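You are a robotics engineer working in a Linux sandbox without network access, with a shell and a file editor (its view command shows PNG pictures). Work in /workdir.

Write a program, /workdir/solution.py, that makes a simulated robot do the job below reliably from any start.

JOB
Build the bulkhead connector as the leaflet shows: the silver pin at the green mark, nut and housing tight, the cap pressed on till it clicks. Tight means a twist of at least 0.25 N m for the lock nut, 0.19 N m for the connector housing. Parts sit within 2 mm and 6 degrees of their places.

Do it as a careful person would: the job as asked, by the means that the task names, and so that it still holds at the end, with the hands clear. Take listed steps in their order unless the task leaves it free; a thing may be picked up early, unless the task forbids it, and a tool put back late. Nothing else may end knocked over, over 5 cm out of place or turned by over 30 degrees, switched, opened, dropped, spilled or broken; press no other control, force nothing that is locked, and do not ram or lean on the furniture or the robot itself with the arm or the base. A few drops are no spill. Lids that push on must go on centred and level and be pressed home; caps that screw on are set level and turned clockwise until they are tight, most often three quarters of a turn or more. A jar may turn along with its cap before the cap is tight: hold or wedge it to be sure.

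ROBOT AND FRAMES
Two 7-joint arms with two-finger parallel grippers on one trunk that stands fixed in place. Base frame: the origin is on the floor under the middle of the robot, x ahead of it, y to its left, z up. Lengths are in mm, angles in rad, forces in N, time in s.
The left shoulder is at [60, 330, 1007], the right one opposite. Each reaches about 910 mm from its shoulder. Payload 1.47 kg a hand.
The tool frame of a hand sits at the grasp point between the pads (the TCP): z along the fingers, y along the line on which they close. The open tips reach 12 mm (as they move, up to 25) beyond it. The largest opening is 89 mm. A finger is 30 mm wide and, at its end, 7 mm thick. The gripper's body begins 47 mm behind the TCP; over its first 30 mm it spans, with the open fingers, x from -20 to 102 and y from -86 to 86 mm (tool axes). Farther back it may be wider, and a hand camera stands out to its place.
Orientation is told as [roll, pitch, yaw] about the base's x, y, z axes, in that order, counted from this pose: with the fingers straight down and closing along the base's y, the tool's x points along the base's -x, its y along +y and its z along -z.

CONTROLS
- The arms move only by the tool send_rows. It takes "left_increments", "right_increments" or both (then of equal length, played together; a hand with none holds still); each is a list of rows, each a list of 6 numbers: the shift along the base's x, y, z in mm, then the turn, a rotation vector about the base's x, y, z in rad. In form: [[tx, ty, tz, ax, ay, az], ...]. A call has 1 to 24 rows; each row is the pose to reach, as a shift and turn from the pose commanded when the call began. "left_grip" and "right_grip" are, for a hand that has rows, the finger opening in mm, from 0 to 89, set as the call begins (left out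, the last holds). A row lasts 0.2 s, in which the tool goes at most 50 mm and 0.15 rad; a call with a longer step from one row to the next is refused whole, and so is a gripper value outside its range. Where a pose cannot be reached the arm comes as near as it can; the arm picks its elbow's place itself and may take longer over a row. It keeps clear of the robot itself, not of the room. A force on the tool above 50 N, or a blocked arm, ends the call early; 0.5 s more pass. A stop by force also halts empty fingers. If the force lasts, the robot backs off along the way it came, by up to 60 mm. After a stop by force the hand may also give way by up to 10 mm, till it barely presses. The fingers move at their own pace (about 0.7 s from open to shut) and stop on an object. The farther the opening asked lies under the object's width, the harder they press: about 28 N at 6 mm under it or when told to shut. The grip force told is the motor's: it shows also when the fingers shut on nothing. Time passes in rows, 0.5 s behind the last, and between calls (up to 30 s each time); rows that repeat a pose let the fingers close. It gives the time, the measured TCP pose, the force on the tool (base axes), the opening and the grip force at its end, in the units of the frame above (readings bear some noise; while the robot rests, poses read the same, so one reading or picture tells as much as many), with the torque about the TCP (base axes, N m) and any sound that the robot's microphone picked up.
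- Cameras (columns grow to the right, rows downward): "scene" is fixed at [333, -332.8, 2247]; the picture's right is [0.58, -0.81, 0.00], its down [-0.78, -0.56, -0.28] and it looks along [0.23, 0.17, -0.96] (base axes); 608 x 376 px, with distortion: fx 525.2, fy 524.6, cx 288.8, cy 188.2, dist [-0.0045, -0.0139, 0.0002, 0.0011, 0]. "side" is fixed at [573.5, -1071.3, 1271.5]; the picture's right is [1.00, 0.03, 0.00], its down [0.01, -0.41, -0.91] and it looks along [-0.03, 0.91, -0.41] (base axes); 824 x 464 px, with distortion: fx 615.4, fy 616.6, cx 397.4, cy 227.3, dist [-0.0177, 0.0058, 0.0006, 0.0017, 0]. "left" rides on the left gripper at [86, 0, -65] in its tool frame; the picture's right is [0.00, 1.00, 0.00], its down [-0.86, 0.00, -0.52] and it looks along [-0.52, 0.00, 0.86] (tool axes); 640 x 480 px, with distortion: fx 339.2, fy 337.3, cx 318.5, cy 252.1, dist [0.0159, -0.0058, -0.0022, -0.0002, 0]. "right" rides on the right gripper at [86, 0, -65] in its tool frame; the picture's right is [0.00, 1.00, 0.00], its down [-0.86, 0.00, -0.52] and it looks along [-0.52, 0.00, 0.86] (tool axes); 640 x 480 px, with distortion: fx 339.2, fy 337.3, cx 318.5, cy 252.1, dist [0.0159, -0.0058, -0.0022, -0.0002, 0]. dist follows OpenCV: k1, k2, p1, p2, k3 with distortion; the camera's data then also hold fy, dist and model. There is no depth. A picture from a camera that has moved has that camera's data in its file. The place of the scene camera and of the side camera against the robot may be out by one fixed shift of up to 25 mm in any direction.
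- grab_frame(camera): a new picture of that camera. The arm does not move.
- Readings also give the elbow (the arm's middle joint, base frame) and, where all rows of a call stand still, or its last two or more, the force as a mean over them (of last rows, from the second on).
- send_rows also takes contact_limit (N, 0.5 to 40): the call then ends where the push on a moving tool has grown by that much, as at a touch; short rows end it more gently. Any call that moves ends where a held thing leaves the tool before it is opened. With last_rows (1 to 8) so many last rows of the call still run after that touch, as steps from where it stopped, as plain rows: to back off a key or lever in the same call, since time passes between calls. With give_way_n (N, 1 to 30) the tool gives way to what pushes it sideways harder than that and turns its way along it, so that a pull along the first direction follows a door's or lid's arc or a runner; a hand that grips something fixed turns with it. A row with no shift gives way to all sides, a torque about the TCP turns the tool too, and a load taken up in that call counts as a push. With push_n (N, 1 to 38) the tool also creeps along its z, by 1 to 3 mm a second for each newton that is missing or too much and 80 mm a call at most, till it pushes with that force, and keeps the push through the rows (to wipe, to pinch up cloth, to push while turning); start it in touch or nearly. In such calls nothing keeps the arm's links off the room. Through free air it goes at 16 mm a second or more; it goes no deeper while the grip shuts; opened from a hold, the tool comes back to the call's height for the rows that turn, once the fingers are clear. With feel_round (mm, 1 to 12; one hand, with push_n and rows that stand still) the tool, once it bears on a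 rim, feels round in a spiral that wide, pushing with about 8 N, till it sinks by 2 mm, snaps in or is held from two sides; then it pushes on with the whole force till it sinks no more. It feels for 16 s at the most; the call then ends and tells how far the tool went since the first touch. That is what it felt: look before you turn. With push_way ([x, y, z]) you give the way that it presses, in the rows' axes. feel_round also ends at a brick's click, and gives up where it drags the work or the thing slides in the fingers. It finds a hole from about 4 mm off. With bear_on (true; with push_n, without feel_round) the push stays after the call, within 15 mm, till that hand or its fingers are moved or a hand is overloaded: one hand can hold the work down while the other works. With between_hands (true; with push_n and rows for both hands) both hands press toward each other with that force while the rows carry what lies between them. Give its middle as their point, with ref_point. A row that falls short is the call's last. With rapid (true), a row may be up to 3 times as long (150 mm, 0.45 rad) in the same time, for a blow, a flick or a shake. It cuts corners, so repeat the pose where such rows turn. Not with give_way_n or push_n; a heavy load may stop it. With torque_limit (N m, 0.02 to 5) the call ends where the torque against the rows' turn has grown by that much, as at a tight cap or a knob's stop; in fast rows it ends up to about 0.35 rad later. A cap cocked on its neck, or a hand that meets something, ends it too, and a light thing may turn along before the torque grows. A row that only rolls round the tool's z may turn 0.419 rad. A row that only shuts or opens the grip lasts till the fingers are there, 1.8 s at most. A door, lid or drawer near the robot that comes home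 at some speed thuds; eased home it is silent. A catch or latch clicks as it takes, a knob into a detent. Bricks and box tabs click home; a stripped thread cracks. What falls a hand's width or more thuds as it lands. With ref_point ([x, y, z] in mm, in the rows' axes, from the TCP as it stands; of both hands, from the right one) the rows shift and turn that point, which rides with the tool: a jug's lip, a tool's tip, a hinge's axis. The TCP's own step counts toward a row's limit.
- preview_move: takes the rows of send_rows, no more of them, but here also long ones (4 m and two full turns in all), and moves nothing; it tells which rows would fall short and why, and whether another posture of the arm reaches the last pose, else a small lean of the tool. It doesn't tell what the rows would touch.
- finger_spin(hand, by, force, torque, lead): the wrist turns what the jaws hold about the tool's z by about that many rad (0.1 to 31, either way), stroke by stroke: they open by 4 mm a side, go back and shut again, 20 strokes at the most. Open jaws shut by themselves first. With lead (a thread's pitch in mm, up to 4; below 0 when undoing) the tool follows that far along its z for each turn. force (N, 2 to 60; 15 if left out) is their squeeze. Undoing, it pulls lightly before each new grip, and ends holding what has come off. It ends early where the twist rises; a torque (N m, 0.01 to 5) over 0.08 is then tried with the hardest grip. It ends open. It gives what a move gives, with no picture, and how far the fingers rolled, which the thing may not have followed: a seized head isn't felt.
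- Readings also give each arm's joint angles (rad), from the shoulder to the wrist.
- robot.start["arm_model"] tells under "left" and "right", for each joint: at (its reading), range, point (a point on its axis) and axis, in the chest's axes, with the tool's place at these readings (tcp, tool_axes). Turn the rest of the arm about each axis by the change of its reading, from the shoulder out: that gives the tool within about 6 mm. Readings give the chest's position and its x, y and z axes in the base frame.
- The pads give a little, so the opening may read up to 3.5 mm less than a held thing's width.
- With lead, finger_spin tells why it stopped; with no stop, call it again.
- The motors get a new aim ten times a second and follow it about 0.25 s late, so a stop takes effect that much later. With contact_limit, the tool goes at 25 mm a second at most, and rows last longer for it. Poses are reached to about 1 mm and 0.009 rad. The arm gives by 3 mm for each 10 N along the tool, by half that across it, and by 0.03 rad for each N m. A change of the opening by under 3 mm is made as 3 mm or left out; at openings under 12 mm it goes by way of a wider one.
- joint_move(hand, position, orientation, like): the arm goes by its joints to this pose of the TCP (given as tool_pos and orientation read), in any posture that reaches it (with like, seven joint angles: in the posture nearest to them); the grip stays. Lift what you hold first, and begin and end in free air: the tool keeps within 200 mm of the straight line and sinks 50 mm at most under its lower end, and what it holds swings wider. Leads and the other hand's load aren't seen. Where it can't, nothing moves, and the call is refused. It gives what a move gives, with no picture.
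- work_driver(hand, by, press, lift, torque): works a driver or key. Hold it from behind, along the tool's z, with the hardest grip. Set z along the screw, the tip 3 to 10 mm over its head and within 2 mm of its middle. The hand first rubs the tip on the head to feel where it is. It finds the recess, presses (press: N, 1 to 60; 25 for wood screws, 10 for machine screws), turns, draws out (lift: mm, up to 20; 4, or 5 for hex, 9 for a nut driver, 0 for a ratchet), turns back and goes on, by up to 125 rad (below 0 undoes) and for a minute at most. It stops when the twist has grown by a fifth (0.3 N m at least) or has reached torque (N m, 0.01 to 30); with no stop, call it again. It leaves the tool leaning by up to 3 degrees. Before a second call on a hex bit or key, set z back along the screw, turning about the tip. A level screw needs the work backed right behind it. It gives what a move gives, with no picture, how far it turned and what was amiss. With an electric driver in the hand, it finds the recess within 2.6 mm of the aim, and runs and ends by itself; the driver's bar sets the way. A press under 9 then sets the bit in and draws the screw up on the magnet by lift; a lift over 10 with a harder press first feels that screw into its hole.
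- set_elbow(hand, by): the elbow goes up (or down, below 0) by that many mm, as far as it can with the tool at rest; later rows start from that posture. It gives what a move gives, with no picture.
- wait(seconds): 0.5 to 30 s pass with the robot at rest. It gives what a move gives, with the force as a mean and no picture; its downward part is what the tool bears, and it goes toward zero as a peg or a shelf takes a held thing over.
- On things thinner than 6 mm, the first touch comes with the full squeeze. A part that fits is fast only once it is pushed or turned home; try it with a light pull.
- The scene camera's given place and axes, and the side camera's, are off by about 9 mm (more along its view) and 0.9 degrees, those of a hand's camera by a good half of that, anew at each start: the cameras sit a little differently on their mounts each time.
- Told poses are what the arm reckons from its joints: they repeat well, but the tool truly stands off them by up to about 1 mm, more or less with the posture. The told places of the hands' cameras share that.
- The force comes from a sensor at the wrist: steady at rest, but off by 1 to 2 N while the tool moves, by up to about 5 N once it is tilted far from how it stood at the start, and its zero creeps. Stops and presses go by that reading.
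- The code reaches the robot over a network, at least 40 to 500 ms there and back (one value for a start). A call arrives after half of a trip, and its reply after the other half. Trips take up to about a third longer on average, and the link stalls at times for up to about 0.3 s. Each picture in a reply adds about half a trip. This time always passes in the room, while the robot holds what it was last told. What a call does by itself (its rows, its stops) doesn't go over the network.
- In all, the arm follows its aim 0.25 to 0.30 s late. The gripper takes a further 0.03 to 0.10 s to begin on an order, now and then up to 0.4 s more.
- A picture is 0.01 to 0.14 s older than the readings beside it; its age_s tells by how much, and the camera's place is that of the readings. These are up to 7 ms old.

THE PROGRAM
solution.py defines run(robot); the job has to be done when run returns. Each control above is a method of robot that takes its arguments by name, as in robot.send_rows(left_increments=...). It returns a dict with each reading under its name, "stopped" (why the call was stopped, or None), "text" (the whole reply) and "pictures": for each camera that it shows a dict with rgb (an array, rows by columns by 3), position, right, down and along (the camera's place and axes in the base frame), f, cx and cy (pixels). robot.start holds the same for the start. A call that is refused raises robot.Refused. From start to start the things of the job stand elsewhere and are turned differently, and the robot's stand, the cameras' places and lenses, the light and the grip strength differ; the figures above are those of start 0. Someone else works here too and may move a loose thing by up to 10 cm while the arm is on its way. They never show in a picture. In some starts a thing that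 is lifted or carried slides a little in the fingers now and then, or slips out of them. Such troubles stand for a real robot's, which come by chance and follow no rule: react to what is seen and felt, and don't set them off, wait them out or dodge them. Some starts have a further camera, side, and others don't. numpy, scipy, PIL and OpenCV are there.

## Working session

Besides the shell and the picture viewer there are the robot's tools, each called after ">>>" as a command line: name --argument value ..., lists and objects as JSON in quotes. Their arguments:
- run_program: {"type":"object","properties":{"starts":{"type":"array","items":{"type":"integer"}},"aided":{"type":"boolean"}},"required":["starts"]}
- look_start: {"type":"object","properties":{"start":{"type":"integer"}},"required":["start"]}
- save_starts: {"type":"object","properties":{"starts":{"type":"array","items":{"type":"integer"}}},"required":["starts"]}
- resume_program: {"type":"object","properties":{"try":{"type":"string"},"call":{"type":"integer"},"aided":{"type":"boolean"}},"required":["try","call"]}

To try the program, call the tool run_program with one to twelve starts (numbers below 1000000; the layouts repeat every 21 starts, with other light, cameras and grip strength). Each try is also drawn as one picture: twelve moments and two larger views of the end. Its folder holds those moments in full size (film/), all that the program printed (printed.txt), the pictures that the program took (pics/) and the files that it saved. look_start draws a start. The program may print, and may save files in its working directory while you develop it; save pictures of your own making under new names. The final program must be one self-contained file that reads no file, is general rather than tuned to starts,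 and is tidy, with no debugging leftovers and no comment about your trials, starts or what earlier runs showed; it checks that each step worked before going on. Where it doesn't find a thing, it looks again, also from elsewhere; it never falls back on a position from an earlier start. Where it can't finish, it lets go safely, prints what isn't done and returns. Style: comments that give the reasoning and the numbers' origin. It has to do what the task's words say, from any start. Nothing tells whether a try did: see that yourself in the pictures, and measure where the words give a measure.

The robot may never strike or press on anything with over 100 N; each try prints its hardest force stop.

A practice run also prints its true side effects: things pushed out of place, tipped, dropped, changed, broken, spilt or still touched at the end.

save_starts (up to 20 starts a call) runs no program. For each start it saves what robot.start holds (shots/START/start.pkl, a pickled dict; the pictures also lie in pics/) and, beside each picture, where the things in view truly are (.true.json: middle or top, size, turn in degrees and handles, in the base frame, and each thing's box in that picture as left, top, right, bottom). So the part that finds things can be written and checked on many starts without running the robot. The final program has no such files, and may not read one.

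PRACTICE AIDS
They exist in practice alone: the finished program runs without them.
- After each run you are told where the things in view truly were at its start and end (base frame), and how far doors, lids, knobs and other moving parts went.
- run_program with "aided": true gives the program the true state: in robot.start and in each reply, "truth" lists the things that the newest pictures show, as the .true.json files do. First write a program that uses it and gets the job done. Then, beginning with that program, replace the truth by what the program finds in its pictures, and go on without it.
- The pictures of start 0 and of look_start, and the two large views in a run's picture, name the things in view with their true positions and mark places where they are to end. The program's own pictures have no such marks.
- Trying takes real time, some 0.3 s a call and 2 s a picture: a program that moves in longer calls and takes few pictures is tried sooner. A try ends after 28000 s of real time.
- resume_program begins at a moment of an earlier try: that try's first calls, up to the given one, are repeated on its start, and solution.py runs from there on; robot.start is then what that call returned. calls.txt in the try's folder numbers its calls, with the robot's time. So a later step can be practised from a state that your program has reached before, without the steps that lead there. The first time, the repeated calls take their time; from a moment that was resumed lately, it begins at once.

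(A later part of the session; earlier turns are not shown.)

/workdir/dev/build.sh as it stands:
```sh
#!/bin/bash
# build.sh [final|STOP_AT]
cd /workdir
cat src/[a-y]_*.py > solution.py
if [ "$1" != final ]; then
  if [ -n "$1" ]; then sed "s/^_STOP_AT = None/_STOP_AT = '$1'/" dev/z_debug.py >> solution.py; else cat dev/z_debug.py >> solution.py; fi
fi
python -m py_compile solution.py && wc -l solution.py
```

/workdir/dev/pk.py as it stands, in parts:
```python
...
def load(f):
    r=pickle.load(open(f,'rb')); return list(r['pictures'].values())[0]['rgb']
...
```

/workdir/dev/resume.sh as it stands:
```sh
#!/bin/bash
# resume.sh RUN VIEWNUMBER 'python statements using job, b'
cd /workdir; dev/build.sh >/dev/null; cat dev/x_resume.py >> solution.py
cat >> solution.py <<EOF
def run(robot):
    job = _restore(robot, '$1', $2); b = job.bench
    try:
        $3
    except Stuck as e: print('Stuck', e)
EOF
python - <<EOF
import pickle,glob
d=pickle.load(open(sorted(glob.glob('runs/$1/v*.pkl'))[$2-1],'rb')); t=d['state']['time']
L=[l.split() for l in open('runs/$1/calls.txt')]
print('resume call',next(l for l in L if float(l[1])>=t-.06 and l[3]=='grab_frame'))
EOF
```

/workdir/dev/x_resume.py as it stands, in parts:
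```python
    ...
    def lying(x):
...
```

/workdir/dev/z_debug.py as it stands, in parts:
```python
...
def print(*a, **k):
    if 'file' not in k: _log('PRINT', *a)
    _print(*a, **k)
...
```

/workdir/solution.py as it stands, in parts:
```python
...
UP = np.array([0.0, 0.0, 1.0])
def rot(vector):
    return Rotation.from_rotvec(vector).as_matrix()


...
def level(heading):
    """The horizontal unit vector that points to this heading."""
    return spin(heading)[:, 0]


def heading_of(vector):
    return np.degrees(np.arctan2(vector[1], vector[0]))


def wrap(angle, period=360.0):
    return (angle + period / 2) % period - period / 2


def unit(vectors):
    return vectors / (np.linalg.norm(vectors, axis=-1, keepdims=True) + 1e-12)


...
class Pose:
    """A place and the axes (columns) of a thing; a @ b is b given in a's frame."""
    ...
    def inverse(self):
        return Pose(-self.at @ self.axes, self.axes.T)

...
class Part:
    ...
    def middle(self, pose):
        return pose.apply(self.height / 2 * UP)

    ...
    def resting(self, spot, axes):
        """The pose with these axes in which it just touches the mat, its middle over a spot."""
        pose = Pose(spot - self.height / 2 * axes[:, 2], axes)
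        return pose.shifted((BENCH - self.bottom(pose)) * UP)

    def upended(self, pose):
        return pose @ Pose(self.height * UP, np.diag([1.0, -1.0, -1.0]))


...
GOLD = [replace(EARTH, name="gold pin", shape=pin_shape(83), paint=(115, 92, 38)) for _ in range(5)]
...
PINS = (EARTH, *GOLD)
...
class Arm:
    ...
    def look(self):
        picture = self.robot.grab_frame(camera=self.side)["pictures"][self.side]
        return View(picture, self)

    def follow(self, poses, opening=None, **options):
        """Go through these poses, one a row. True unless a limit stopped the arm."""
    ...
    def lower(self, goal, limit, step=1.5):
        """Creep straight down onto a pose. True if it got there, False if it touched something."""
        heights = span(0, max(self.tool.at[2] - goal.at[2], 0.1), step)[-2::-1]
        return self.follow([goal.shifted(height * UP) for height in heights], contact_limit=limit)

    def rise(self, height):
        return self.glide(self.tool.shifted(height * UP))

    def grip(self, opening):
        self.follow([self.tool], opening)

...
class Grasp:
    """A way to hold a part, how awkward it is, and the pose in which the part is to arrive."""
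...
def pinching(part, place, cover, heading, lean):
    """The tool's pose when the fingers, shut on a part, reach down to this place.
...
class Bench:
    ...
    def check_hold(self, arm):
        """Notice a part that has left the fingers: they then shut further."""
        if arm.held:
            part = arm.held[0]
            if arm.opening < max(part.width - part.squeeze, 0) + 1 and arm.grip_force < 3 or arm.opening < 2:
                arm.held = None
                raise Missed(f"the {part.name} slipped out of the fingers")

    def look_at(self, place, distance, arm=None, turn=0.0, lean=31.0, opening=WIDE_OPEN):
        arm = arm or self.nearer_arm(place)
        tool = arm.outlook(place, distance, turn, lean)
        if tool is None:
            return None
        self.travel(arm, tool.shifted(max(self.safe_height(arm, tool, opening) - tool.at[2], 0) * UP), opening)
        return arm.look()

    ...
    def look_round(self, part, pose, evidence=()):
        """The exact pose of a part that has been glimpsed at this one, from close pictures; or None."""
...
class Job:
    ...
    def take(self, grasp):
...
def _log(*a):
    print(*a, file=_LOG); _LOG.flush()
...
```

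```bash
cd /workdir; awk '/STEP pins/{f=1} f' runs/042_start105/log.txt | grep -vE "look v|anchor" | tail -100 | head -42 | cut -c1-230; cat dev/vm.py; cat runs/042_start104/printed.txt | head; grep -n "moved\|someone" runs/042_start104/*.txt | head
```

```text
PRINT the fingers did not close on the gold pin; looking again
  find_fallen 0.46 4 [ 662.6 -115.   759.2] tilt 73
  find_fallen 1.02 8 [ 660.9 -111.6  764. ] tilt 63
  SEEK gold pin trust False True fallen True [650.4 -76.7 745.2] yaw -145.0 tilt 62.7 axis h-73 err [ 1.9 -5.6  4. ] dyaw 0.0 truetilt 117 cpu 4
 take gold pin right h-73 lean 33 -> h-120 lean 6 gap 7 [650.4 -76.7 745.2] yaw -145.0 tilt 62.7 to [ 600.5 -264.5  743.5] cost 4.7 spare 67 204
    r lower t720 n26 [ 664.7 -122.5  797.7] e [0.1 1.3 3.9] h-73 F [-0.5  0.9 -0.2] Mz 0.0 w 20.4 0.2 ['stopped in row 4 (right hand): F']
    r take t722 n2 [ 664.4 -123.1  797.8] e [-0.3 -0.6  1.1] h-73 F [0.1 2.1 1.9] Mz -0.01 w 20.0 0.0 
    r grip t723 n1 [ 664.1 -123.9  796.5] e [-0.3 -0.8 -1.3] h-73 F [-0.4  0.5  0.4] Mz 0.03 w 6.0 20.6 
  set_down [ 600.5 -264.5  743.5] yaw 150.0 tilt 90.0
    r lower t738 n18 [ 567.5 -322.5  767.3] e [0.5 0.2 6.7] h-120 F [-0.3  0.2  0.1] Mz 0.01 w 6.0 21.2 ['stopped in row 16 (right hand): F']
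    r grip t739 n1 [ 567.4 -322.5  767.2] e [-0.1  0.  -0.1] h-120 F [-0.4  0.4 -0.3] Mz 0.01 w 16.0 0.1 
  find_fallen 0.48 4 [ 588.4 -292.6  745.3] tilt 86
  find_fallen 2.76 8 [ 585.8 -294.   744.3] tilt 88
  SEEK gold pin trust True True fallen True [ 564.6 -329.   742.6] yaw -34.5 tilt 87.6 axis h59 err [-0.2  1.   0.3] dyaw 0.0 truetilt 88 cpu 4
 take gold pin right h59 lean 21 -> h-120 lean 19 gap 7 [ 564.6 -329.   742.6] yaw -34.5 tilt 87.6 to [ 600.5 -289.5  743.5] cost 3.5 spare 229 176
    r lower t807 n15 [ 600.8 -270.6  768.4] e [ 0.6 -0.5  0.5] h59 F [-0.4  0.5  0.4] Mz -0.01 w 19.6 0.0 
    r take t808 n2 [ 600.9 -270.7  768.3] e [ 0.1 -0.1  0.9] h59 F [-0.8  0.7  2.2] Mz -0.02 w 19.6 0.1 
    r grip t810 n1 [ 600.7 -270.8  768. ] e [-0.2 -0.1 -0.3] h59 F [0.7 0.2 1.6] Mz 0.0 w 6.0 21.4 
  set_down [ 600.5 -289.5  743.5] yaw 150.0 tilt 90.0
    r glide t812 n39 [ 600.7 -270.3  779.4] e [35.1 79.3 -6.6] h59 F [-0.7  0.3 -0.7] Mz -0.03 w 0.0 18.0 ['stopped in row 1 (right hand): the held thing left the tool; the commanded pose is now the measured one']
PRINT the gold pin slipped out of the fingers; looking again
  find_fallen 0.56 4 [ 582.5 -285.6  745.2] tilt 86
  find_fallen 2.95 8 [ 579.7 -288.8  744.2] tilt 88
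  SEEK gold pin trust False True fallen True [ 559.5 -324.4  742.8] yaw 6.2 tilt 88.0 axis h60 err [-0.3  0.2  0.2] dyaw 0.0 truetilt 88 cpu 4
 take gold pin right h60 lean 21 -> h-120 lean 19 gap 7 [ 559.5 -324.4  742.8] yaw 6.2 tilt 88.0 to [ 600.5 -289.5  744.3] cost 3.5 spare 233 176
    r lower t875 n16 [ 593.9 -264.7  768.4] e [ 0.3 -0.3  0.8] h60 F [-0.5  0.3 -0.5] Mz 0.0 w 19.6 0.1 
    r take t876 n2 [ 594.  -264.8  768.4] e [ 0.1 -0.1  1. ] h60 F [-0.8  0.7  1.7] Mz -0.02 w 19.6 0.5 
    r grip t878 n1 [ 593.8 -264.6  768. ] e [-0.2  0.2 -0.4] h60 F [-1.1  0.8  2. ] Mz -0.04 w 6.0 21.7 
  set_down [ 600.5 -289.5  744.3] yaw 150.0 tilt 90.0
    r glide t882 n39 [ 588.5 -277.9  780.6] e [23.2 71.8 -6.5] h29 F [-0.3  0.6 -0.6] Mz -0.02 w 0.0 18.2 ['stopped in row 11 (right hand): the held thing left the tool; the commanded pose is now the measured one']
PRINT the gold pin slipped out of the fingers; looking again
  find_fallen 0.44 4 [ 568.4 -290.1  744.3] tilt 92
  find_fallen 2.10 7 [ 569.4 -287.9  744.2] tilt 88
  SEEK gold pin trust False True fallen True [ 540.9 -317.3  742.4] yaw -105.1 tilt 87.5 axis h46 err [0.4 1.1 0.2] dyaw 0.0 truetilt 88 cpu 3
 take gold pin right h46 lean 8 -> h-120 lean 6 gap 7 [ 540.9 -317.3  742.4] yaw -105.1 tilt 87.5 to [ 600.5 -314.5  744.3] cost 3.2 spare 245 189
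    r lower t943 n18 [ 564.8 -293.2  766.6] e [ 0.1 -0.5  2.4] h46 F [-0.4  0.6  0.1] Mz -0.01 w 20.0 0.1 ['stopped in row 18 (right hand): F']
    r take t944 n2 [ 564.9 -293.3  766.6] e [ 0.1 -0.1  1. ] h46 F [-1.   0.7  2.3] Mz -0.03 w 20.0 0.4 
    r grip t946 n1 [ 564.9 -293.   766.4] e [ 0.   0.3 -0.2] h46 F [-0.7  0.3  2.1] Mz 0.0 w 8.5 21.8 
    r grip t947 n1 [ 565.4 -293.8  766.5] e [ 0.5 -0.8  0.1] h46 F [ 0.7 -1.   2.4] Mz 0.01 w 20.0 0.1 
PRINT the fingers did not close on the gold pin; looking again
  find_fallen 0.43 4 [ 568.9 -290.3  745.6] tilt 91
  find_fallen 2.08 7 [ 569.  -289.1  744.3] tilt 92
"""vm.py run pattern... : montage of saved views (cropped), with the held part's believed outline"""
import sys; sys.path.insert(0,'/workdir/dev')
from off import *
PARTS={p.name:p for p in LOOSE+PINS}
if __name__=='__main__':
    a=sys.argv[1:]; full='-f' in a; a=[x for x in a if x!='-f']
    fs=[]
    for x in a:
        r,p=x.split('/'); fs+=sorted(glob.glob(f'/workdir/runs/{r}*/v*{p}*.pkl'))
    ims=[]
    for f in fs[:24]:
        v=view(f); im=255*(np.clip(v.rgb,0,255)/255)**.8
        ims.append(label(im if full else im[100:460,120:520],f.split('/')[-2]+'\n'+os.path.basename(f)[:-4]))
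    show(ims,3 if full else 5)
the lower insert is not where it was; looking again
Stopped: there is no clear way to take the lower insert. Not done: lower insert, pins, seal disc, upper insert, housing, coding ring, cap.
runs/042_start104/log.txt:29:  inhand gasket moved [-2.5  0.2  2.4] [1.8 3.5 0.5] [0.19, 0.67] | before err [ 4.   0.4 -0.9] dyaw 0.0 truetilt 2 | after err [ 1.8 -0.3  1.5] dyaw 0.0 truetilt 2
runs/042_start104/log.txt:32:  inhand gasket moved [ 0.2 -0.1 -0.2] [-1.4 -1.7 -0.7] [0.67, 0.67] | before err [ 2.  -0.4  1.2] dyaw 0.0 truetilt 2 | after err [ 2.1 -0.4  1. ] dyaw 0.0 truetilt 2
runs/042_start104/log.txt:51:  inhand lock nut moved [0. 0. 0.] [0. 0. 0.] [0.7, 0.7] | before err [ 1.3 -0.5  0.3] dyaw 0.0 truetilt 0 | after err [ 1.3 -0.5  0.3] dyaw 0.0 truetilt 0
```

```bash
cd /workdir; python dev/vm.py '042_start100/v04[1-4]*' -f; python - <<'EOF'
import pickle,glob
for f in sorted(glob.glob('/workdir/runs/042_start100/v04[0-5]*')):
    d=pickle.load(open(f,'rb'))
    print(f[-24:],[(t['centre'],t['tilt']) for t in d['truth'] if 'pin' in t['name']])
EOF
```

```text
rt100/v040_pins_take.pkl [([665.0, -12.0, 790.0], 0), ([685.0, -221.0, 785.0], 0), ([654.0, -6.0, 788.0], 0), ([665.0, 13.0, 788.0], 0), ([676.0, -5.0, 788.0], 0), ([654.0, 7.0, 788.0], 0)]
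100/v041_pins_insert.pkl [([665.0, -11.0, 792.0], 4), ([675.0, 0.0, 867.0], 9), ([655.0, -5.0, 790.0], 4), ([665.0, 14.0, 789.0], 4), ([676.0, -4.0, 790.0], 5), ([654.0, 7.0, 789.0], 4)]
100/v042_pins_insert.pkl [([665.0, -13.0, 790.0], 0), ([668.0, -1.0, 868.0], 16), ([654.0, -6.0, 788.0], 0), ([665.0, 13.0, 788.0], 0), ([676.0, -6.0, 788.0], 0), ([654.0, 7.0, 788.0], 0)]
00/v043_pins_look_at.pkl [([665.0, -12.0, 790.0], 0), ([658.0, -11.0, 799.0], 84), ([654.0, -5.0, 788.0], 0), ([665.0, 14.0, 788.0], 0), ([675.0, -5.0, 788.0], 0), ([655.0, 8.0, 788.0], 0)]
00/v044_pins_look_at.pkl [([665.0, -12.0, 790.0], 0), ([658.0, -11.0, 799.0], 84), ([654.0, -5.0, 788.0], 0), ([665.0, 14.0, 788.0], 0), ([675.0, -5.0, 788.0], 0), ([655.0, 8.0, 788.0], 0)]
00/v045_pins_look_at.pkl [([665.0, -12.0, 790.0], 0), ([658.0, -11.0, 799.0], 84), ([654.0, -5.0, 788.0], 0), ([665.0, 14.0, 788.0], 0), ([675.0, -5.0, 788.0], 0), ([655.0, 8.0, 788.0], 0)]Traceback (most recent call last):
  File "/workdir/dev/vm.py", line 14, in <module>
    show(ims,3 if full else 5)
    ~~~~^^^^^^^^^^^^^^^^^^^^^^
  File "/workdir/dev/off.py", line 17, in show
    H=max(i.shape[0] for i in ims); W=max(i.shape[1] for i in ims); rows=(len(ims)+cols-1)//cols
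ValueError: max() iterable argument is empty
```

```bash
cd /workdir; python dev/vm.py '042_start100/03[8]' '042_start100/04[0-4]' -f
```

```text
(no output)
```

View /workdir/pics/m.png

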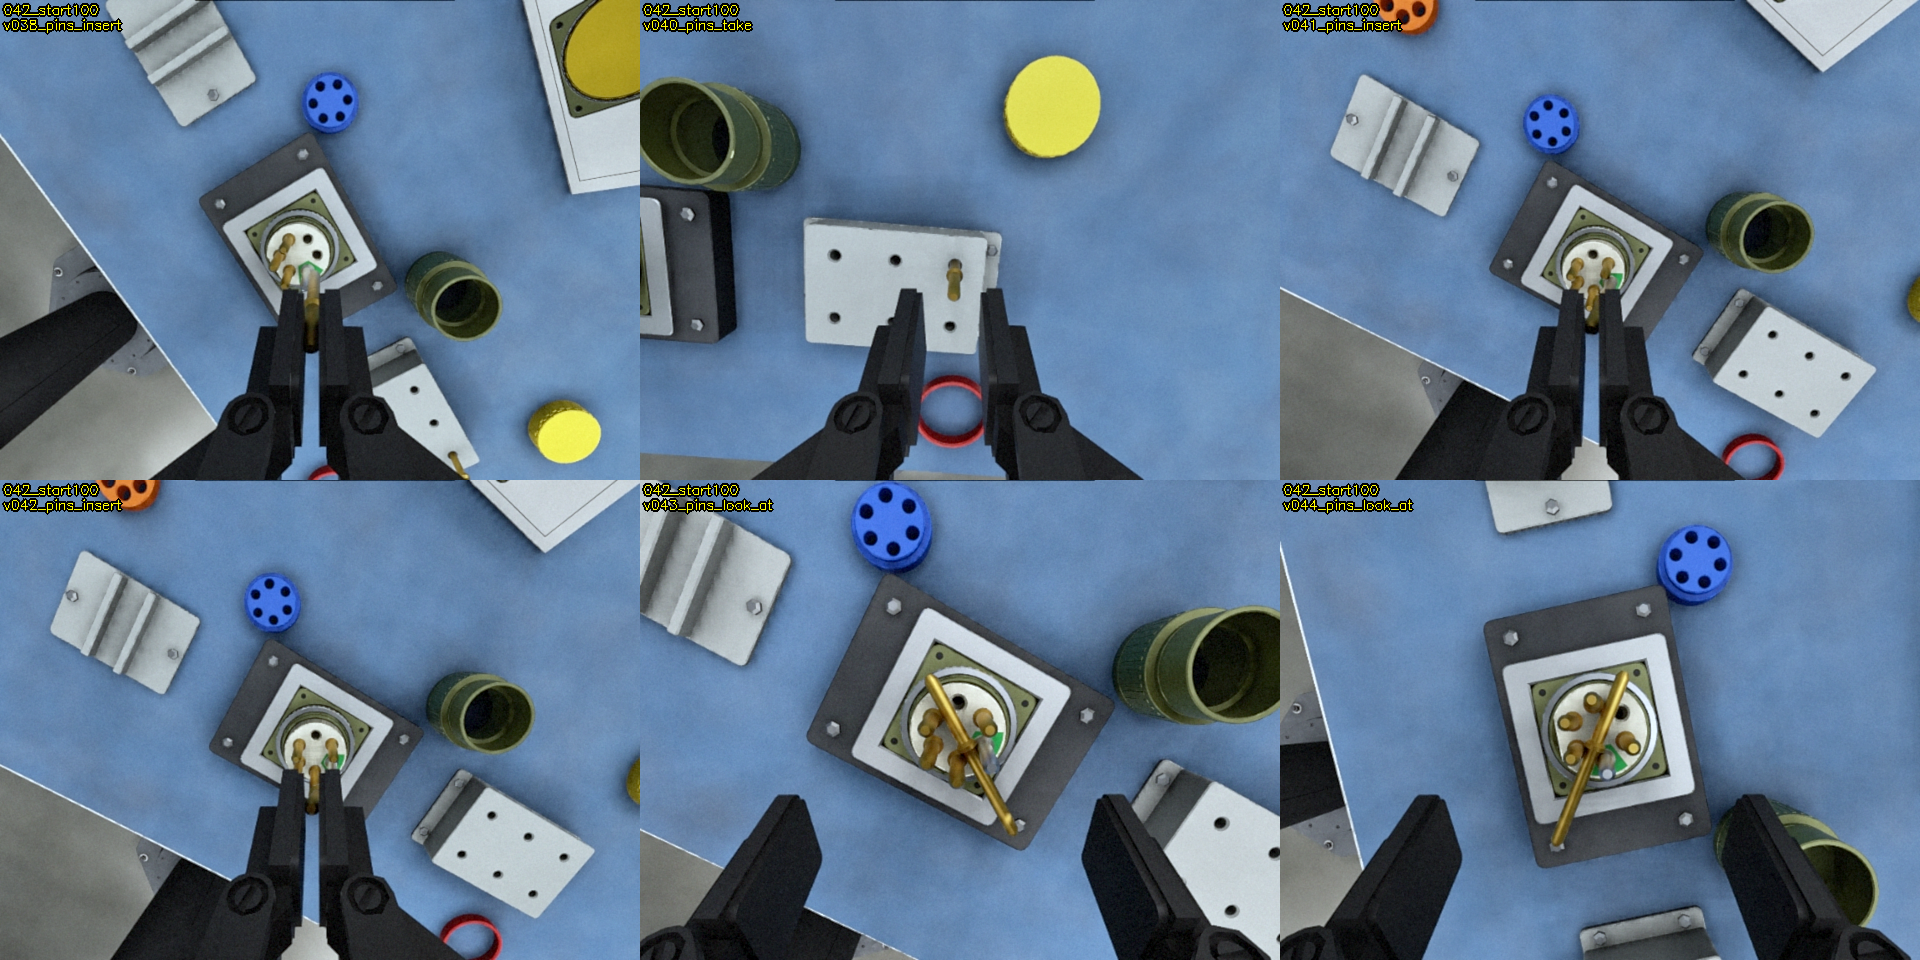

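```bash
cd /workdir; python - <<'EOF'
import glob,re,numpy as np
tot={};out=[]
for f in sorted(glob.glob('runs/0[2-4]*/log.txt')):
    prev=None
    for l in open(f):
        if l.startswith(' take'): prev=l; first=True
        m=re.search(r'inhand (.*?) moved.*before err \[(.*?)\] dyaw (\S+) truetilt (\d+)',l)
        if m and prev and first:
            first=False
            n=m.group(1); e=np.array(m.group(2).split(),float); t=int(m.group(4)); tot[n]=tot.get(n,0)+1
            if np.linalg.norm(e[:2])>2.5 or abs(e[2])>4.5 or t>3: out.append((n,f[5:-8],e,t,prev.split()[3:9]))
print(tot)
for o in sorted(out,key=lambda o:o[0]): print(*o)
EOF
grep -c "slipped out" runs/0[2-4]*/log.txt | grep -v ":0" | tr '\n' ' '; grep -h "slipped out" runs/0[2-4]*/log.txt | sort | uniq -c
```

```text
{'gasket': 50, 'lock nut': 45, 'lower insert': 47, 'silver pin': 32, 'gold pin': 153, 'seal disc': 28, 'upper insert': 28, 'housing': 28, 'coding ring': 28, 'cap': 28}
gasket 021_start3 [ 3.9 -1.4 -0.5] 1 ['h-35', 'lean', '19', 'turn', '6', 'gap']
gasket 022_start3 [ 3.2 -0.9  0. ] 3 ['h-35', 'lean', '19', 'turn', '6', 'gap']
gasket 023_start2 [ 2.2 -0.6 -1.1] 6 ['h-35', 'lean', '19', 'turn', '6', 'gap']
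gasket 023_start3 [ 3.4 -1.6 -1.5] 6 ['h-35', 'lean', '19', 'turn', '6', 'gap']
gasket 024_start0 [ 3.  -1.3 -1.3] 5 ['h-35', 'lean', '19', 'turn', '6', 'gap']
gasket 024_start1 [ 2.8 -2.2 -2. ] 8 ['h-35', 'lean', '19', 'turn', '6', 'gap']
gasket 024_start4 [ 3.3 -2.  -0.9] 6 ['h-35', 'lean', '19', 'turn', '6', 'gap']
gasket 024_start5 [ 1.   0.3 -0.6] 4 ['h-26', 'lean', '19', 'turn', '5', 'gap']
gasket 024_start8 [ 3.  -0.  -0.9] 1 ['h-35', 'lean', '19', 'turn', '6', 'gap']
gasket 025_start12 [ 2.7 -0.7 -0.2] 3 ['h-35', 'lean', '19', '->', 'h-29', 'lean']
gasket 026_start16 [ 2.3 -1.  -1.1] 5 ['h-35', 'lean', '19', '->', 'h-29', 'lean']
gasket 026_start17 [ 2.3 -1.8 -0. ] 1 ['h-35', 'lean', '19', '->', 'h-29', 'lean']
gasket 026_start18 [ 2.7  0.  -0.4] 1 ['h-35', 'lean', '19', '->', 'h-29', 'lean']
gasket 033_start11 [-0.9  0.6 -3.8] 6 ['h-90', 'lean', '19', '->', 'h-28', 'lean']
gasket 037_start36 [ 0.5 -0.3 -2. ] 8 ['h-30', 'lean', '19', '->', 'h-25', 'lean']
gasket 037_start38 [ 1.2 -0.6 -1. ] 5 ['h-35', 'lean', '19', '->', 'h-29', 'lean']
gasket 037_start40 [-0.   0.2 -2.2] 5 ['h-26', 'lean', '19', '->', 'h-21', 'lean']
gasket 037_start48 [ 3.  -0.4  0.2] 1 ['h-9', 'lean', '19', '->', 'h-23', 'lean']
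gasket 037_start57 [ 0.3  0.8 -0.6] 4 ['h-30', 'lean', '19', '->', 'h-25', 'lean']
gasket 042_start100 [ 2.5 -1.9 -1. ] 3 ['h-35', 'lean', '19', '->', 'h-29', 'lean']
gasket 042_start101 [ 3.3 -1.  -1.1] 4 ['h-35', 'lean', '19', '->', 'h-29', 'lean']
gasket 042_start102 [ 2.  -0.9 -1.4] 7 ['h-35', 'lean', '19', '->', 'h-29', 'lean']
gasket 042_start104 [ 4.   0.4 -0.9] 2 ['h35', 'lean', '19', '->', 'h21', 'lean']
gasket 042_start105 [ 3.  -0.9 -1. ] 4 ['h-35', 'lean', '19', '->', 'h-29', 'lean']
gasket 042_start106 [ 2.1 -0.5 -1. ] 5 ['h-35', 'lean', '19', '->', 'h-29', 'lean']
gasket 042_start107 [ 1.9 -1.1 -1.2] 5 ['h-35', 'lean', '19', '->', 'h-29', 'lean']
gasket 042_start108 [ 2.2 -0.2 -1. ] 5 ['h-35', 'lean', '19', '->', 'h-29', 'lean']
gasket 042_start109 [ 1.9 -1.2 -2.3] 7 ['h-35', 'lean', '19', '->', 'h-29', 'lean']
gasket 042_start110 [ 0.4 -1.9 -2.4] 8 ['h-25', 'lean', '19', '->', 'h-21', 'lean']
gasket 042_start111 [ 1.3 -0.1  0.9] 4 ['h-5', 'lean', '19', '->', 'h-23', 'lean']
gold pin 023_start3 [ 1.8 -0.9 -8.4] 6 ['right', 'h10', 'lean', '19', 'turn', '18']
gold pin 042_start100 [ 0.6  6.7 17.9] 9 ['right', 'h5', 'lean', '19', '->', 'h30']
gold pin 042_start107 [-0.8 -0.  18. ] 1 ['right', 'h25', 'lean', '19', '->', 'h59']
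gold pin 042_start110 [-0.1 -2.5  0.6] 0 ['left', 'h-35', 'lean', '19', '->', 'h-31']
gold pin 042_start111 [ 0.8  0.4 17.7] 1 ['right', 'h5', 'lean', '19', '->', 'h31']
lock nut 042_start110 [-0.6 -2.6  0.1] 0 ['left', 'h-25', 'lean', '19', '->', 'h-21']
runs/023_start3/log.txt:2 runs/024_start7/log.txt:1 runs/025_start11/log.txt:1 runs/026_start15/log.txt:1 runs/026_start19/log.txt:1 runs/026_start20/log.txt:1 runs/026_start6/log.txt:2 runs/027_start20/log.txt:1 runs/030_start11/log.txt:1 runs/030_start6/log.txt:2 runs/033_start11/log.txt:1 runs/037_start36/log.txt:1 runs/037_start40/log.txt:1 runs/037_start53/log.txt:1 runs/038_start36/log.txt:1 runs/042_start101/log.txt:1 runs/042_start105/log.txt:4 runs/042_start111/log.txt:1       1 PRINT the cap slipped out of the fingers; looking again
      7 PRINT the gasket slipped out of the fingers; looking again
      6 PRINT the gold pin slipped out of the fingers; looking again
      6 PRINT the lock nut slipped out of the fingers; looking again
      3 PRINT the lower insert slipped out of the fingers; looking again
      1 PRINT the seal disc slipped out of the fingers; looking again
```

```bash
cd /workdir; for s in 107 111; do grep -B6 -A8 -E "inhand gold.*before err \[.* (17|18)\.[0-9 ]\]" runs/042_start$s/log.txt | cut -c1-200; echo; done; grep -B6 -A8 -E "inhand gold.*-8.4\]" runs/023_start3/log.txt | cut -c1-200 | head -30
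```

```text
 take gold pin right h25 lean 19 -> h59 lean 19 gap 7 [ 645.6 -221.2  744.3] yaw 0.0 tilt 0.0 to [675.4  -6.7 780. ] cost 0.3 spare 208 95
  look v037_pins_take call 215
  resight [ 645.4 -220.5  744.9] yaw 0.0 tilt 0.0 [0.86] err [0.4 0.5 0.9] dyaw 0.0 truetilt 0
    r lower t500 n14 [ 639.3 -223.   828.9] e [0.  0.4 0.8] h25 F [-0.1 -0.4  1. ] Mz 0.03 w 19.5 0.1 
    r grip t501 n1 [ 639.2 -223.   828.9] e [-0.1  0.   0. ] h25 F [-0.2 -0.5  0.9] Mz 0.03 w 6.1 26.9 
  look v038_pins_insert call 221
  inhand gold pin moved [0. 0. 0.] [0. 0. 0.] [0.6, 0.86] | before err [-0.8 -0.  18. ] dyaw 0.0 truetilt 1 | after err [-0.8 -0.  18. ] dyaw 0.0 truetilt 1
  anchor [665.4   0.5 740. ] yaw 0.0 tilt 0.0 | shell [-0.3 -0.1  0. ] yaw -0.7 tilt 0.0 [([665.0, 0.0], -91.0)] [1.0, 1.0]
    r lower t518 n44 [672.6 -11.9 863.5] e [0.5 0.  0.3] h59 F [ 0.2 -0.7  0.4] Mz 0.05 w 5.8 26.9 
    r grip t519 n1 [672.8 -12.1 863.8] e [ 0.2 -0.2  0.3] h60 F [ 0.3 -0.7  0.5] Mz 0.06 w 16.0 0.0 
  look v039_pins_look_at call 228
  anchor [665.7   0.2 740. ] yaw 0.0 tilt 0.0 | shell [-0.3 -0.2  0. ] yaw -0.7 tilt 0.0 [([665.0, 0.0], -91.0)] [1.0, 0.6]
  holes ['silver pin', 'gold pin', None, 'gold pin', 'gold pin', 'gold pin']
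 take gold pin right h5 lean 19 -> h29 lean 19 gap 7 [ 685.6 -221.2  744.3] yaw 0.0 tilt 0.0 to [675.8   5.9 780. ] cost 0.0 spare 171 102
  look v040_pins_take call 230

 take gold pin right h5 lean 19 -> h31 lean 19 gap 7 [695.5 -99.4 744.5] yaw 0.0 tilt 0.0 to [703.2  43.3 780. ] cost 0.2 spare 128 60
  look v032_pins_take call 197
  resight [695.9 -98.8 745.3] yaw 0.0 tilt 0.0 [0.76] err [0.9 0.2 1.3] dyaw 0.0 truetilt 0
    r lower t519 n14 [689.6 -99.8 828.6] e [ 0.5 -0.4  0.2] h5 F [ 0.6 -0.2  0.1] Mz 0.0 w 19.8 0.1 
    r grip t520 n1 [689.5 -99.7 827.9] e [-0.1  0.1 -0.7] h5 F [ 0.6 -0.2  0.3] Mz 0.01 w 6.1 26.6 
  look v033_pins_insert call 203
  inhand gold pin moved [0. 0. 0.] [0. 0. 0.] [0.0, 0.76] | before err [ 0.8  0.4 17.7] dyaw 0.0 truetilt 1 | after err [ 0.8  0.4 17.7] dyaw 0.0 truetilt 1
  anchor [715.5  50.9 740. ] yaw 0.1 tilt 0.0 | shell [-0.7 -0.4  0. ] yaw -0.1 tilt 0.0 [([715.0, 50.0], -90.0)] [1.0, 1.0]
    r lower t539 n42 [697.9  40.8 863.6] e [0.  0.  0.5] h31 F [ 0.5 -0.4 -0.4] Mz 0.02 w 5.7 26.8 
    r grip t540 n1 [697.9  40.8 863.7] e [0.  0.  0.1] h31 F [ 0.4 -0.3 -0.2] Mz 0.01 w 16.0 0.1 
  look v034_pins_look_at call 210
  anchor [715.4  50.4 740. ] yaw 0.1 tilt 0.0 | shell [-0.7 -0.4  0. ] yaw -0.1 tilt 0.0 [([715.0, 50.0], -90.0)] [1.0, 0.0]
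  holes ['silver pin', None, None, None, None, 'gold pin']
 take gold pin right h15 lean 25 -> h61 lean 25 gap 7 [735.5 -99.4 744.5] yaw 0.0 tilt 0.0 to [703.2  56.  780. ] cost 0.5 spare 117 64
  look v035_pins_take call 213

    r lower t462 n14 [ 678.8 -222.9  826.8] e [ 0.4  0.1 -0.9] h9 F [0.6 0.5 0.3] Mz -0.03 w 20.0 0.0 
    r grip t463 n1 [ 679.  -222.9  827.8] e [0.2 0.  1. ] h9 F [ 0.7  0.5 -0.1] Mz -0.03 w 6.0 22.8 
    r glide t469 n16 [673.9  -7.6 907.1] e [ 4.1  2.7 17.6] h27 F [ 1.2  0.9 18.6] Mz -0.02 w 6.0 22.7 
    r glide t471 n7 [669.6 -10.4 951.3] e [ -4.3  -2.8 -18.7] h27 F [ 0.8  0.6 -0.1] Mz -0.02 w 6.0 23.0 
  unwind right [ 480.5 -399.   999.3] [-0.049, -0.412, -0.127, 2.464, 0.007, 0.738, -0.176] 
  look v038_pins_insert call 209
  inhand gold pin moved [ 3.  -0.1  2.2] [-0.1 -1.9 -0. ] [0.32, 0.36] | before err [ 1.8 -0.9 -8.4] dyaw 0.0 truetilt 6 | after err [ 3.3 -0.2 -6.2] dyaw 0.0 truetilt 6
  anchor [665.7  -1.  739.3] yaw -0.1 tilt 0.0 | shell [-0.7  0.  -0. ] yaw -0.1 tilt 0.0 [([665.0, 0.0], -90.0)] [1.0, 1.0]
    r lower t485 n10 [669.2 -11.5 860.9] e [ 0.1 -1.1 -1.3] h28 F [0.8 0.3 0.1] Mz -0.02 w 6.0 23.2 ['stopped in row 10 (right hand): F']
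    r grip t486 n1 [669.1 -11.5 860.9] e [-0.1  0.   0. ] h28 F [0.6 0.8 0.1] Mz -0.03 w 16.0 0.1 
 take gold pin right h16 lean 19 turn 12 gap 7 [ 685.3 -149.9  744.3] yaw 0.0 tilt 0.0 spare 156
  look v039_pins_take call 215
  resight [ 685.3 -150.   744.2] yaw 0.0 tilt 0.0 [0.94] err [ 0.3 -1.   0.2] dyaw 0.0 truetilt 0
    r lower t496 n14 [ 679.  -151.9  826.7] e [ 0.2  0.  -0.7] h16 F [0.5 0.8 0.1] Mz -0.04 w 20.0 0.1 
    r grip t497 n1 [ 678.9 -152.   827.9] e [-0.1 -0.1  1.2] h16 F [0.3 0.4 0. ] Mz -0.03 w 6.0 22.4 
```

```bash
cd /workdir; grep -nE "look v|SEEK|PRINT| take " runs/042_start105/log.txt | sed -n '50,95p' | cut -c1-150; cat dev/x_drop.py | head -60
```

```text
167: take gold pin right h15 lean 19 -> h60 lean 19 gap 7 [ 684.9 -219.6  744.6] yaw 0.0 tilt 0.0 to [674.6  -4.3 780. ] cost 0.2 spare 172 95
168:  look v039_pins_take call 242
173:PRINT the gold pin slipped out of the fingers; looking again
174:  look v040_pins_look_at call 250
175:  look v041_pins_seek_fallen call 253
176:  look v042_pins_seek_fallen call 255
177:  look v043_pins_seek_fallen call 258
178:  look v044_pins_seek_fallen call 260
180:  look v045_pins_look_at call 263
181:  look v046_pins_look_at call 265
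182:  look v047_pins_look_at call 267
183:  look v048_pins_look_at call 270
185:  SEEK gold pin trust True True fallen True [ 670.4 -140.7  778.4] yaw -173.9 tilt 116.1 axis h107 err [-0.4  0.5  0.3] dyaw 0.0 truetilt 117 cpu 
186: take gold pin right h-73 lean 7 -> h-0 lean -19 gap 7 [ 670.4 -140.7  778.4] yaw -173.9 tilt 116.1 to [ 621.  -300.   743.9] cost 3.2 spare 81 11
188:    r take t645 n2 [656.7 -97.4 780. ] e [-0.1 -0.1 -0.2] h-72 F [-0.4  0.8 -0.2] Mz 0.0 w 19.6 0.1 
191:PRINT the fingers did not close on the gold pin; looking again
192:  look v049_pins_look_at call 283
193:  look v050_pins_seek_fallen call 286
194:  look v051_pins_seek_fallen call 288
195:  look v052_pins_seek_fallen call 291
196:  look v053_pins_seek_fallen call 293
198:  look v054_pins_look_at call 296
199:  look v055_pins_look_at call 298
200:  look v056_pins_look_at call 300
201:  look v057_pins_look_at call 303
203:  SEEK gold pin trust False True fallen True [650.4 -76.7 745.2] yaw -145.0 tilt 62.7 axis h-73 err [ 1.9 -5.6  4. ] dyaw 0.0 truetilt 117 cpu 4
204: take gold pin right h-73 lean 33 -> h-120 lean 6 gap 7 [650.4 -76.7 745.2] yaw -145.0 tilt 62.7 to [ 600.5 -264.5  743.5] cost 4.7 spare 67 204
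206:    r take t722 n2 [ 664.4 -123.1  797.8] e [-0.3 -0.6  1.1] h-73 F [0.1 2.1 1.9] Mz -0.01 w 20.0 0.0 
211:  look v058_pins_look_at call 322
212:  look v059_pins_seek_fallen call 325
213:  look v060_pins_seek_fallen call 327
214:  look v061_pins_seek_fallen call 330
215:  look v062_pins_seek_fallen call 332
217:  look v063_pins_look_at call 335
218:  look v064_pins_look_at call 337
219:  look v065_pins_look_at call 339
220:  look v066_pins_look_at call 342
222:  SEEK gold pin trust True True fallen True [ 564.6 -329.   742.6] yaw -34.5 tilt 87.6 axis h59 err [-0.2  1.   0.3] dyaw 0.0 truetilt 88 cpu 4
223: take gold pin right h59 lean 21 -> h-120 lean 19 gap 7 [ 564.6 -329.   742.6] yaw -34.5 tilt 87.6 to [ 600.5 -289.5  743.5] cost 3.5 spare 229 17
225:    r take t808 n2 [ 600.9 -270.7  768.3] e [ 0.1 -0.1  0.9] h59 F [-0.8  0.7  2.2] Mz -0.02 w 19.6 0.1 
229:PRINT the gold pin slipped out of the fingers; looking again
230:  look v067_pins_look_at call 354
231:  look v068_pins_seek_fallen call 357
232:  look v069_pins_seek_fallen call 359
233:  look v070_pins_seek_fallen call 362
234:  look v071_pins_seek_fallen call 364

def _exp(s):
    b = s.bench; rng = np.random.default_rng(int(abs(b.arms[0].mount.at[0]) * 1e4))
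    order = [GOLD[0], LOWER, EARTH, HOUSING, GOLD[4], GASKET, GOLD[2], [SEAL, NUT, RING, CAP, UPPER][rng.integers(5)], GOLD[3]]
    for k, part in enumerate(order):
        _T['step'] = 'd%d' % k
        try:
            src = b.lying[part]; mid = (src.at + b.shell.at) / 2
            outs = sorted(LOOKOUTS[:4], key=lambda p: abs(p[1] - mid[1]))[:3]; outs.sort(key=lambda p: p[1])
            _T['step'] = 'd%dref' % k; list(b.overviews(outs)); before = [t for t in _T['now'] if t['name'] == _NAMES[part]]
            _T['step'] = 'd%dtake' % k
            seat = s.hole(0) if part in PINS else s.core if part.period else Pose(np.zeros(3))
            for _ in range(3):
                grasp, home = s.plan(part, seat)
                try: s.take(grasp); break
                except Missed: b.seek(part, grasp.arm.tool.at)
            arm = grasp.arm; goal = Pose(np.r_[grasp.target.at[:2], BENCH + b.built + HOVER], grasp.target.axes) @ grasp.hold
            height = max(b.safe_height(arm, arm.tool.toward(goal, sh)) for sh in span(0, 1, .05))
            others = [p.apply([0, 0, 41]) for q, p in b.lying.items() if q.name == part.name]
            if rng.random() < .55:
                h = (height - arm.tool.at[2]) * rng.uniform(.6, 1); arm.rise(h - 8); share = 0
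                arm.follow([arm.tool.shifted(z * UP) for z in (4, 7, 8, 8)], arm.opening + 12)
            else:
                arm.rise(height - arm.tool.at[2]); goal.at[2] = max(goal.at[2], height); share = rng.uniform(.1, .9); a = arm.tool; n = int(a.distance_to(goal) / 22 + abs(a.yaw - goal.yaw) / 7) + 2
                rows = [a.toward(goal, x) for x in span(0, 1, 1 / n)[1:]]; cut = max(int(share * len(rows)), 1)
                arm.follow(rows[:cut]); arm.follow(rows[cut:cut + 3] + rows[cut:cut + 3][-1:], arm.opening + 12)
            last = arm.tool.at; arm.held = None; arm.rise(40); arm.follow([arm.tool] * 10)
            _T['step'] = 'd%dnow' % k; ts = []
            for v in b.overviews(outs): ts += [t for t in _T['now'] if t['name'] == _NAMES[part] and all(np.linalg.norm(o - t['centre']) > 8 for o in others + _T.get('old', []))]
            if not ts: _log('X', k, part.name, 'share %.1f' % share, last, 'GONE'); continue
            t = ts[-1]; c = np.array(t['centre']); _T.setdefault('old', []).append(c)
            _log('X', k, part.name, 'share %.1f' % share, 'from', last - b.shell.at, 'to', c - b.shell.at, 'moved %.0f' % np.hypot(*(c - last)[:2]), 'tilt', t['tilt'], 'yaw', t['yaw'])
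            _pk.dump(dict(part=part.name, truth=t, last=last, lying=[(q.name, p.at, p.axes) for q, p in b.lying.items()], stand=(b.stand.at, b.stand.axes)), open('drop%d.pkl' % k, 'wb'))
            b.lying[part] = Pose(c - (part.height - (10 if t['tilt'] > 60 and part in PINS else part.height / 2)) * UP)
            _T['step'] = 'd%dclose' % k
            for turn in (0, 55, -55): b.look_at(c, 180, turn=turn, lean=20)
        except Stuck as e: _log('X', k, part.name, 'stuck', e)
    raise Stuck('done')
Job.gasket = _exp
```

```bash
cd /workdir; cat > dev/x_pick.py <<'EOF'

def _true_pin(b, arm, near):
    v = b.look_at(near, 200, arm)
    t = min((t for t in _T['now'] if 'pin' in t['name']), key=lambda t: np.linalg.norm(np.array(t['centre']) - near))
    return t
def _pick(job, combos, near, head):
    b = job.bench; part = GOLD[0]; arm = b.arms[1]
    for k in list(b.lying):
        if k in PINS and np.linalg.norm(k.middle(b.lying[k]) - near) < 20: del b.lying[k]
    part = next(p for p in GOLD if p not in b.lying)
    for along, lean, depth in combos:
        t = _true_pin(b, arm, near); near = np.array(t['centre'])
        _log('X truth', t)
        pose = b.look_round(part, part.resting(near, rot(np.radians(88) * level(head + 90))))
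        if pose is None: _log('X lost'); continue
        if abs(wrap(heading_of(pose.axes[:, 2]) - head)) > 90: _log('X reversed'); pose = part.upended(pose)
        head = heading_of(pose.axes[:, 2]); b.lying[part] = source = pose; b.fallen.add(part)
        axis = source.axes[:, 2]; across = unit(np.cross(UP, axis))
        side = source.inverse() @ Pose(source.at, np.column_stack([axis, across, np.cross(axis, across)]))
        grasp = Grasp(arm, part, side @ pinching(part, [along, 0, -depth], 1.5 * 2.75, 0, lean), 7, 0, source)
        try:
            job.take(grasp); g = arm.tool
            arm.rise(25); arm.follow([arm.tool] * 3); w1 = arm.opening
            v = arm.look(); t = min((t for t in _T['now'] if 'pin' in t['name']), key=lambda t: np.linalg.norm(np.array(t['centre']) - near))
            _log('X', along, lean, depth, 'w', w1, 'rose', np.array(t['centre']) - near, t['tilt'])
            b.check_hold(arm)
            arm.lower(g, 5); arm.grip(16); arm.held = None
        except Missed as e: _log('X', along, lean, depth, e)
        b.lying.pop(part, None); arm.rise(40)
EOF
dev/resume.sh 042_start105 66 '_pick(job, [(68,19,2.75),(68,19,2.75),(68,6,2.75),(68,31,2.75),(68,-19,2.75),(20,19,2.75),(62,19,2.75),(68,19,2.75)], np.array([586,-294,744.]), 59)'; cat dev/x_pick.py >> solution.py
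```

```text
resume call ['342', '796.4', 's', 'grab_frame']
```

>>> resume_program --try "042_start105" --call 342 --aided true

```text
start 105: the program ran to its end; ended at 1201 s after 181 calls; force stops 0; side effects: none; picture: runs/043_start105/film.png
truly, at the start (base frame, mm): flange gasket middle [665.0, 170.0, 756.0], turned -90.0 degrees; lower insert middle [575.0, -86.0, 755.0], turned -26.0 degrees; earth pin middle [685.0, -185.0, 787.0], turned -90.0 degrees; contact pin middle [685.0, -221.0, 785.0], turned -90.0 degrees; contact pin middle [645.0, -149.0, 785.0], turned -90.0 degrees; contact pin middle [645.0, -185.0, 785.0], turned -90.0 degrees; contact pin middle [645.0, -221.0, 785.0], turned -90.0 degrees; contact pin middle [685.0, -149.0, 785.0], turned -90.0 degrees; seal disc middle [792.0, 49.0, 744.0], turned -162.0 degrees; upper insert middle [577.0, 45.0, 747.0], turned 46.0 degrees; coding ring middle [763.0, -415.0, 745.0], turned -46.0 degrees; lock nut middle [762.0, 369.0, 745.0], turned 20.0 degrees; connector housing middle [805.0, -127.0, 770.0], turned -54.0 degrees; dust cap middle [731.0, -304.0, 747.0], turned 42.0 degrees; connector shell middle [665.0, 0.0, 763.0], turned -90.0 degrees
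truly, at the end (base frame, mm): flange gasket middle [665.0, 0.0, 766.0], turned -90.0 degrees; lower insert middle [666.0, 1.0, 779.0], turned -90.0 degrees; earth pin middle [665.0, -11.0, 790.0], turned -90.0 degrees; contact pin middle [582.0, -293.0, 744.0], turned 157.0 degrees; contact pin middle [655.0, 8.0, 788.0], turned -73.0 degrees; contact pin middle [665.0, 13.0, 788.0], turned -90.0 degrees; contact pin middle [645.0, -221.0, 785.0], turned -90.0 degrees; contact pin middle [655.0, -5.0, 788.0], turned -71.0 degrees; seal disc middle [792.0, 49.0, 744.0], turned -162.0 degrees; upper insert middle [577.0, 45.0, 747.0], turned 46.0 degrees; coding ring middle [763.0, -415.0, 745.0], turned -46.0 degrees; lock nut middle [665.0, 1.0, 772.0], turned -25.0 degrees; connector housing middle [805.0, -127.0, 770.0], turned -54.0 degrees; dust cap middle [731.0, -304.0, 747.0], turned 42.0 degrees; connector shell middle [665.0, 1.0, 763.0], turned -90.0 degrees
```

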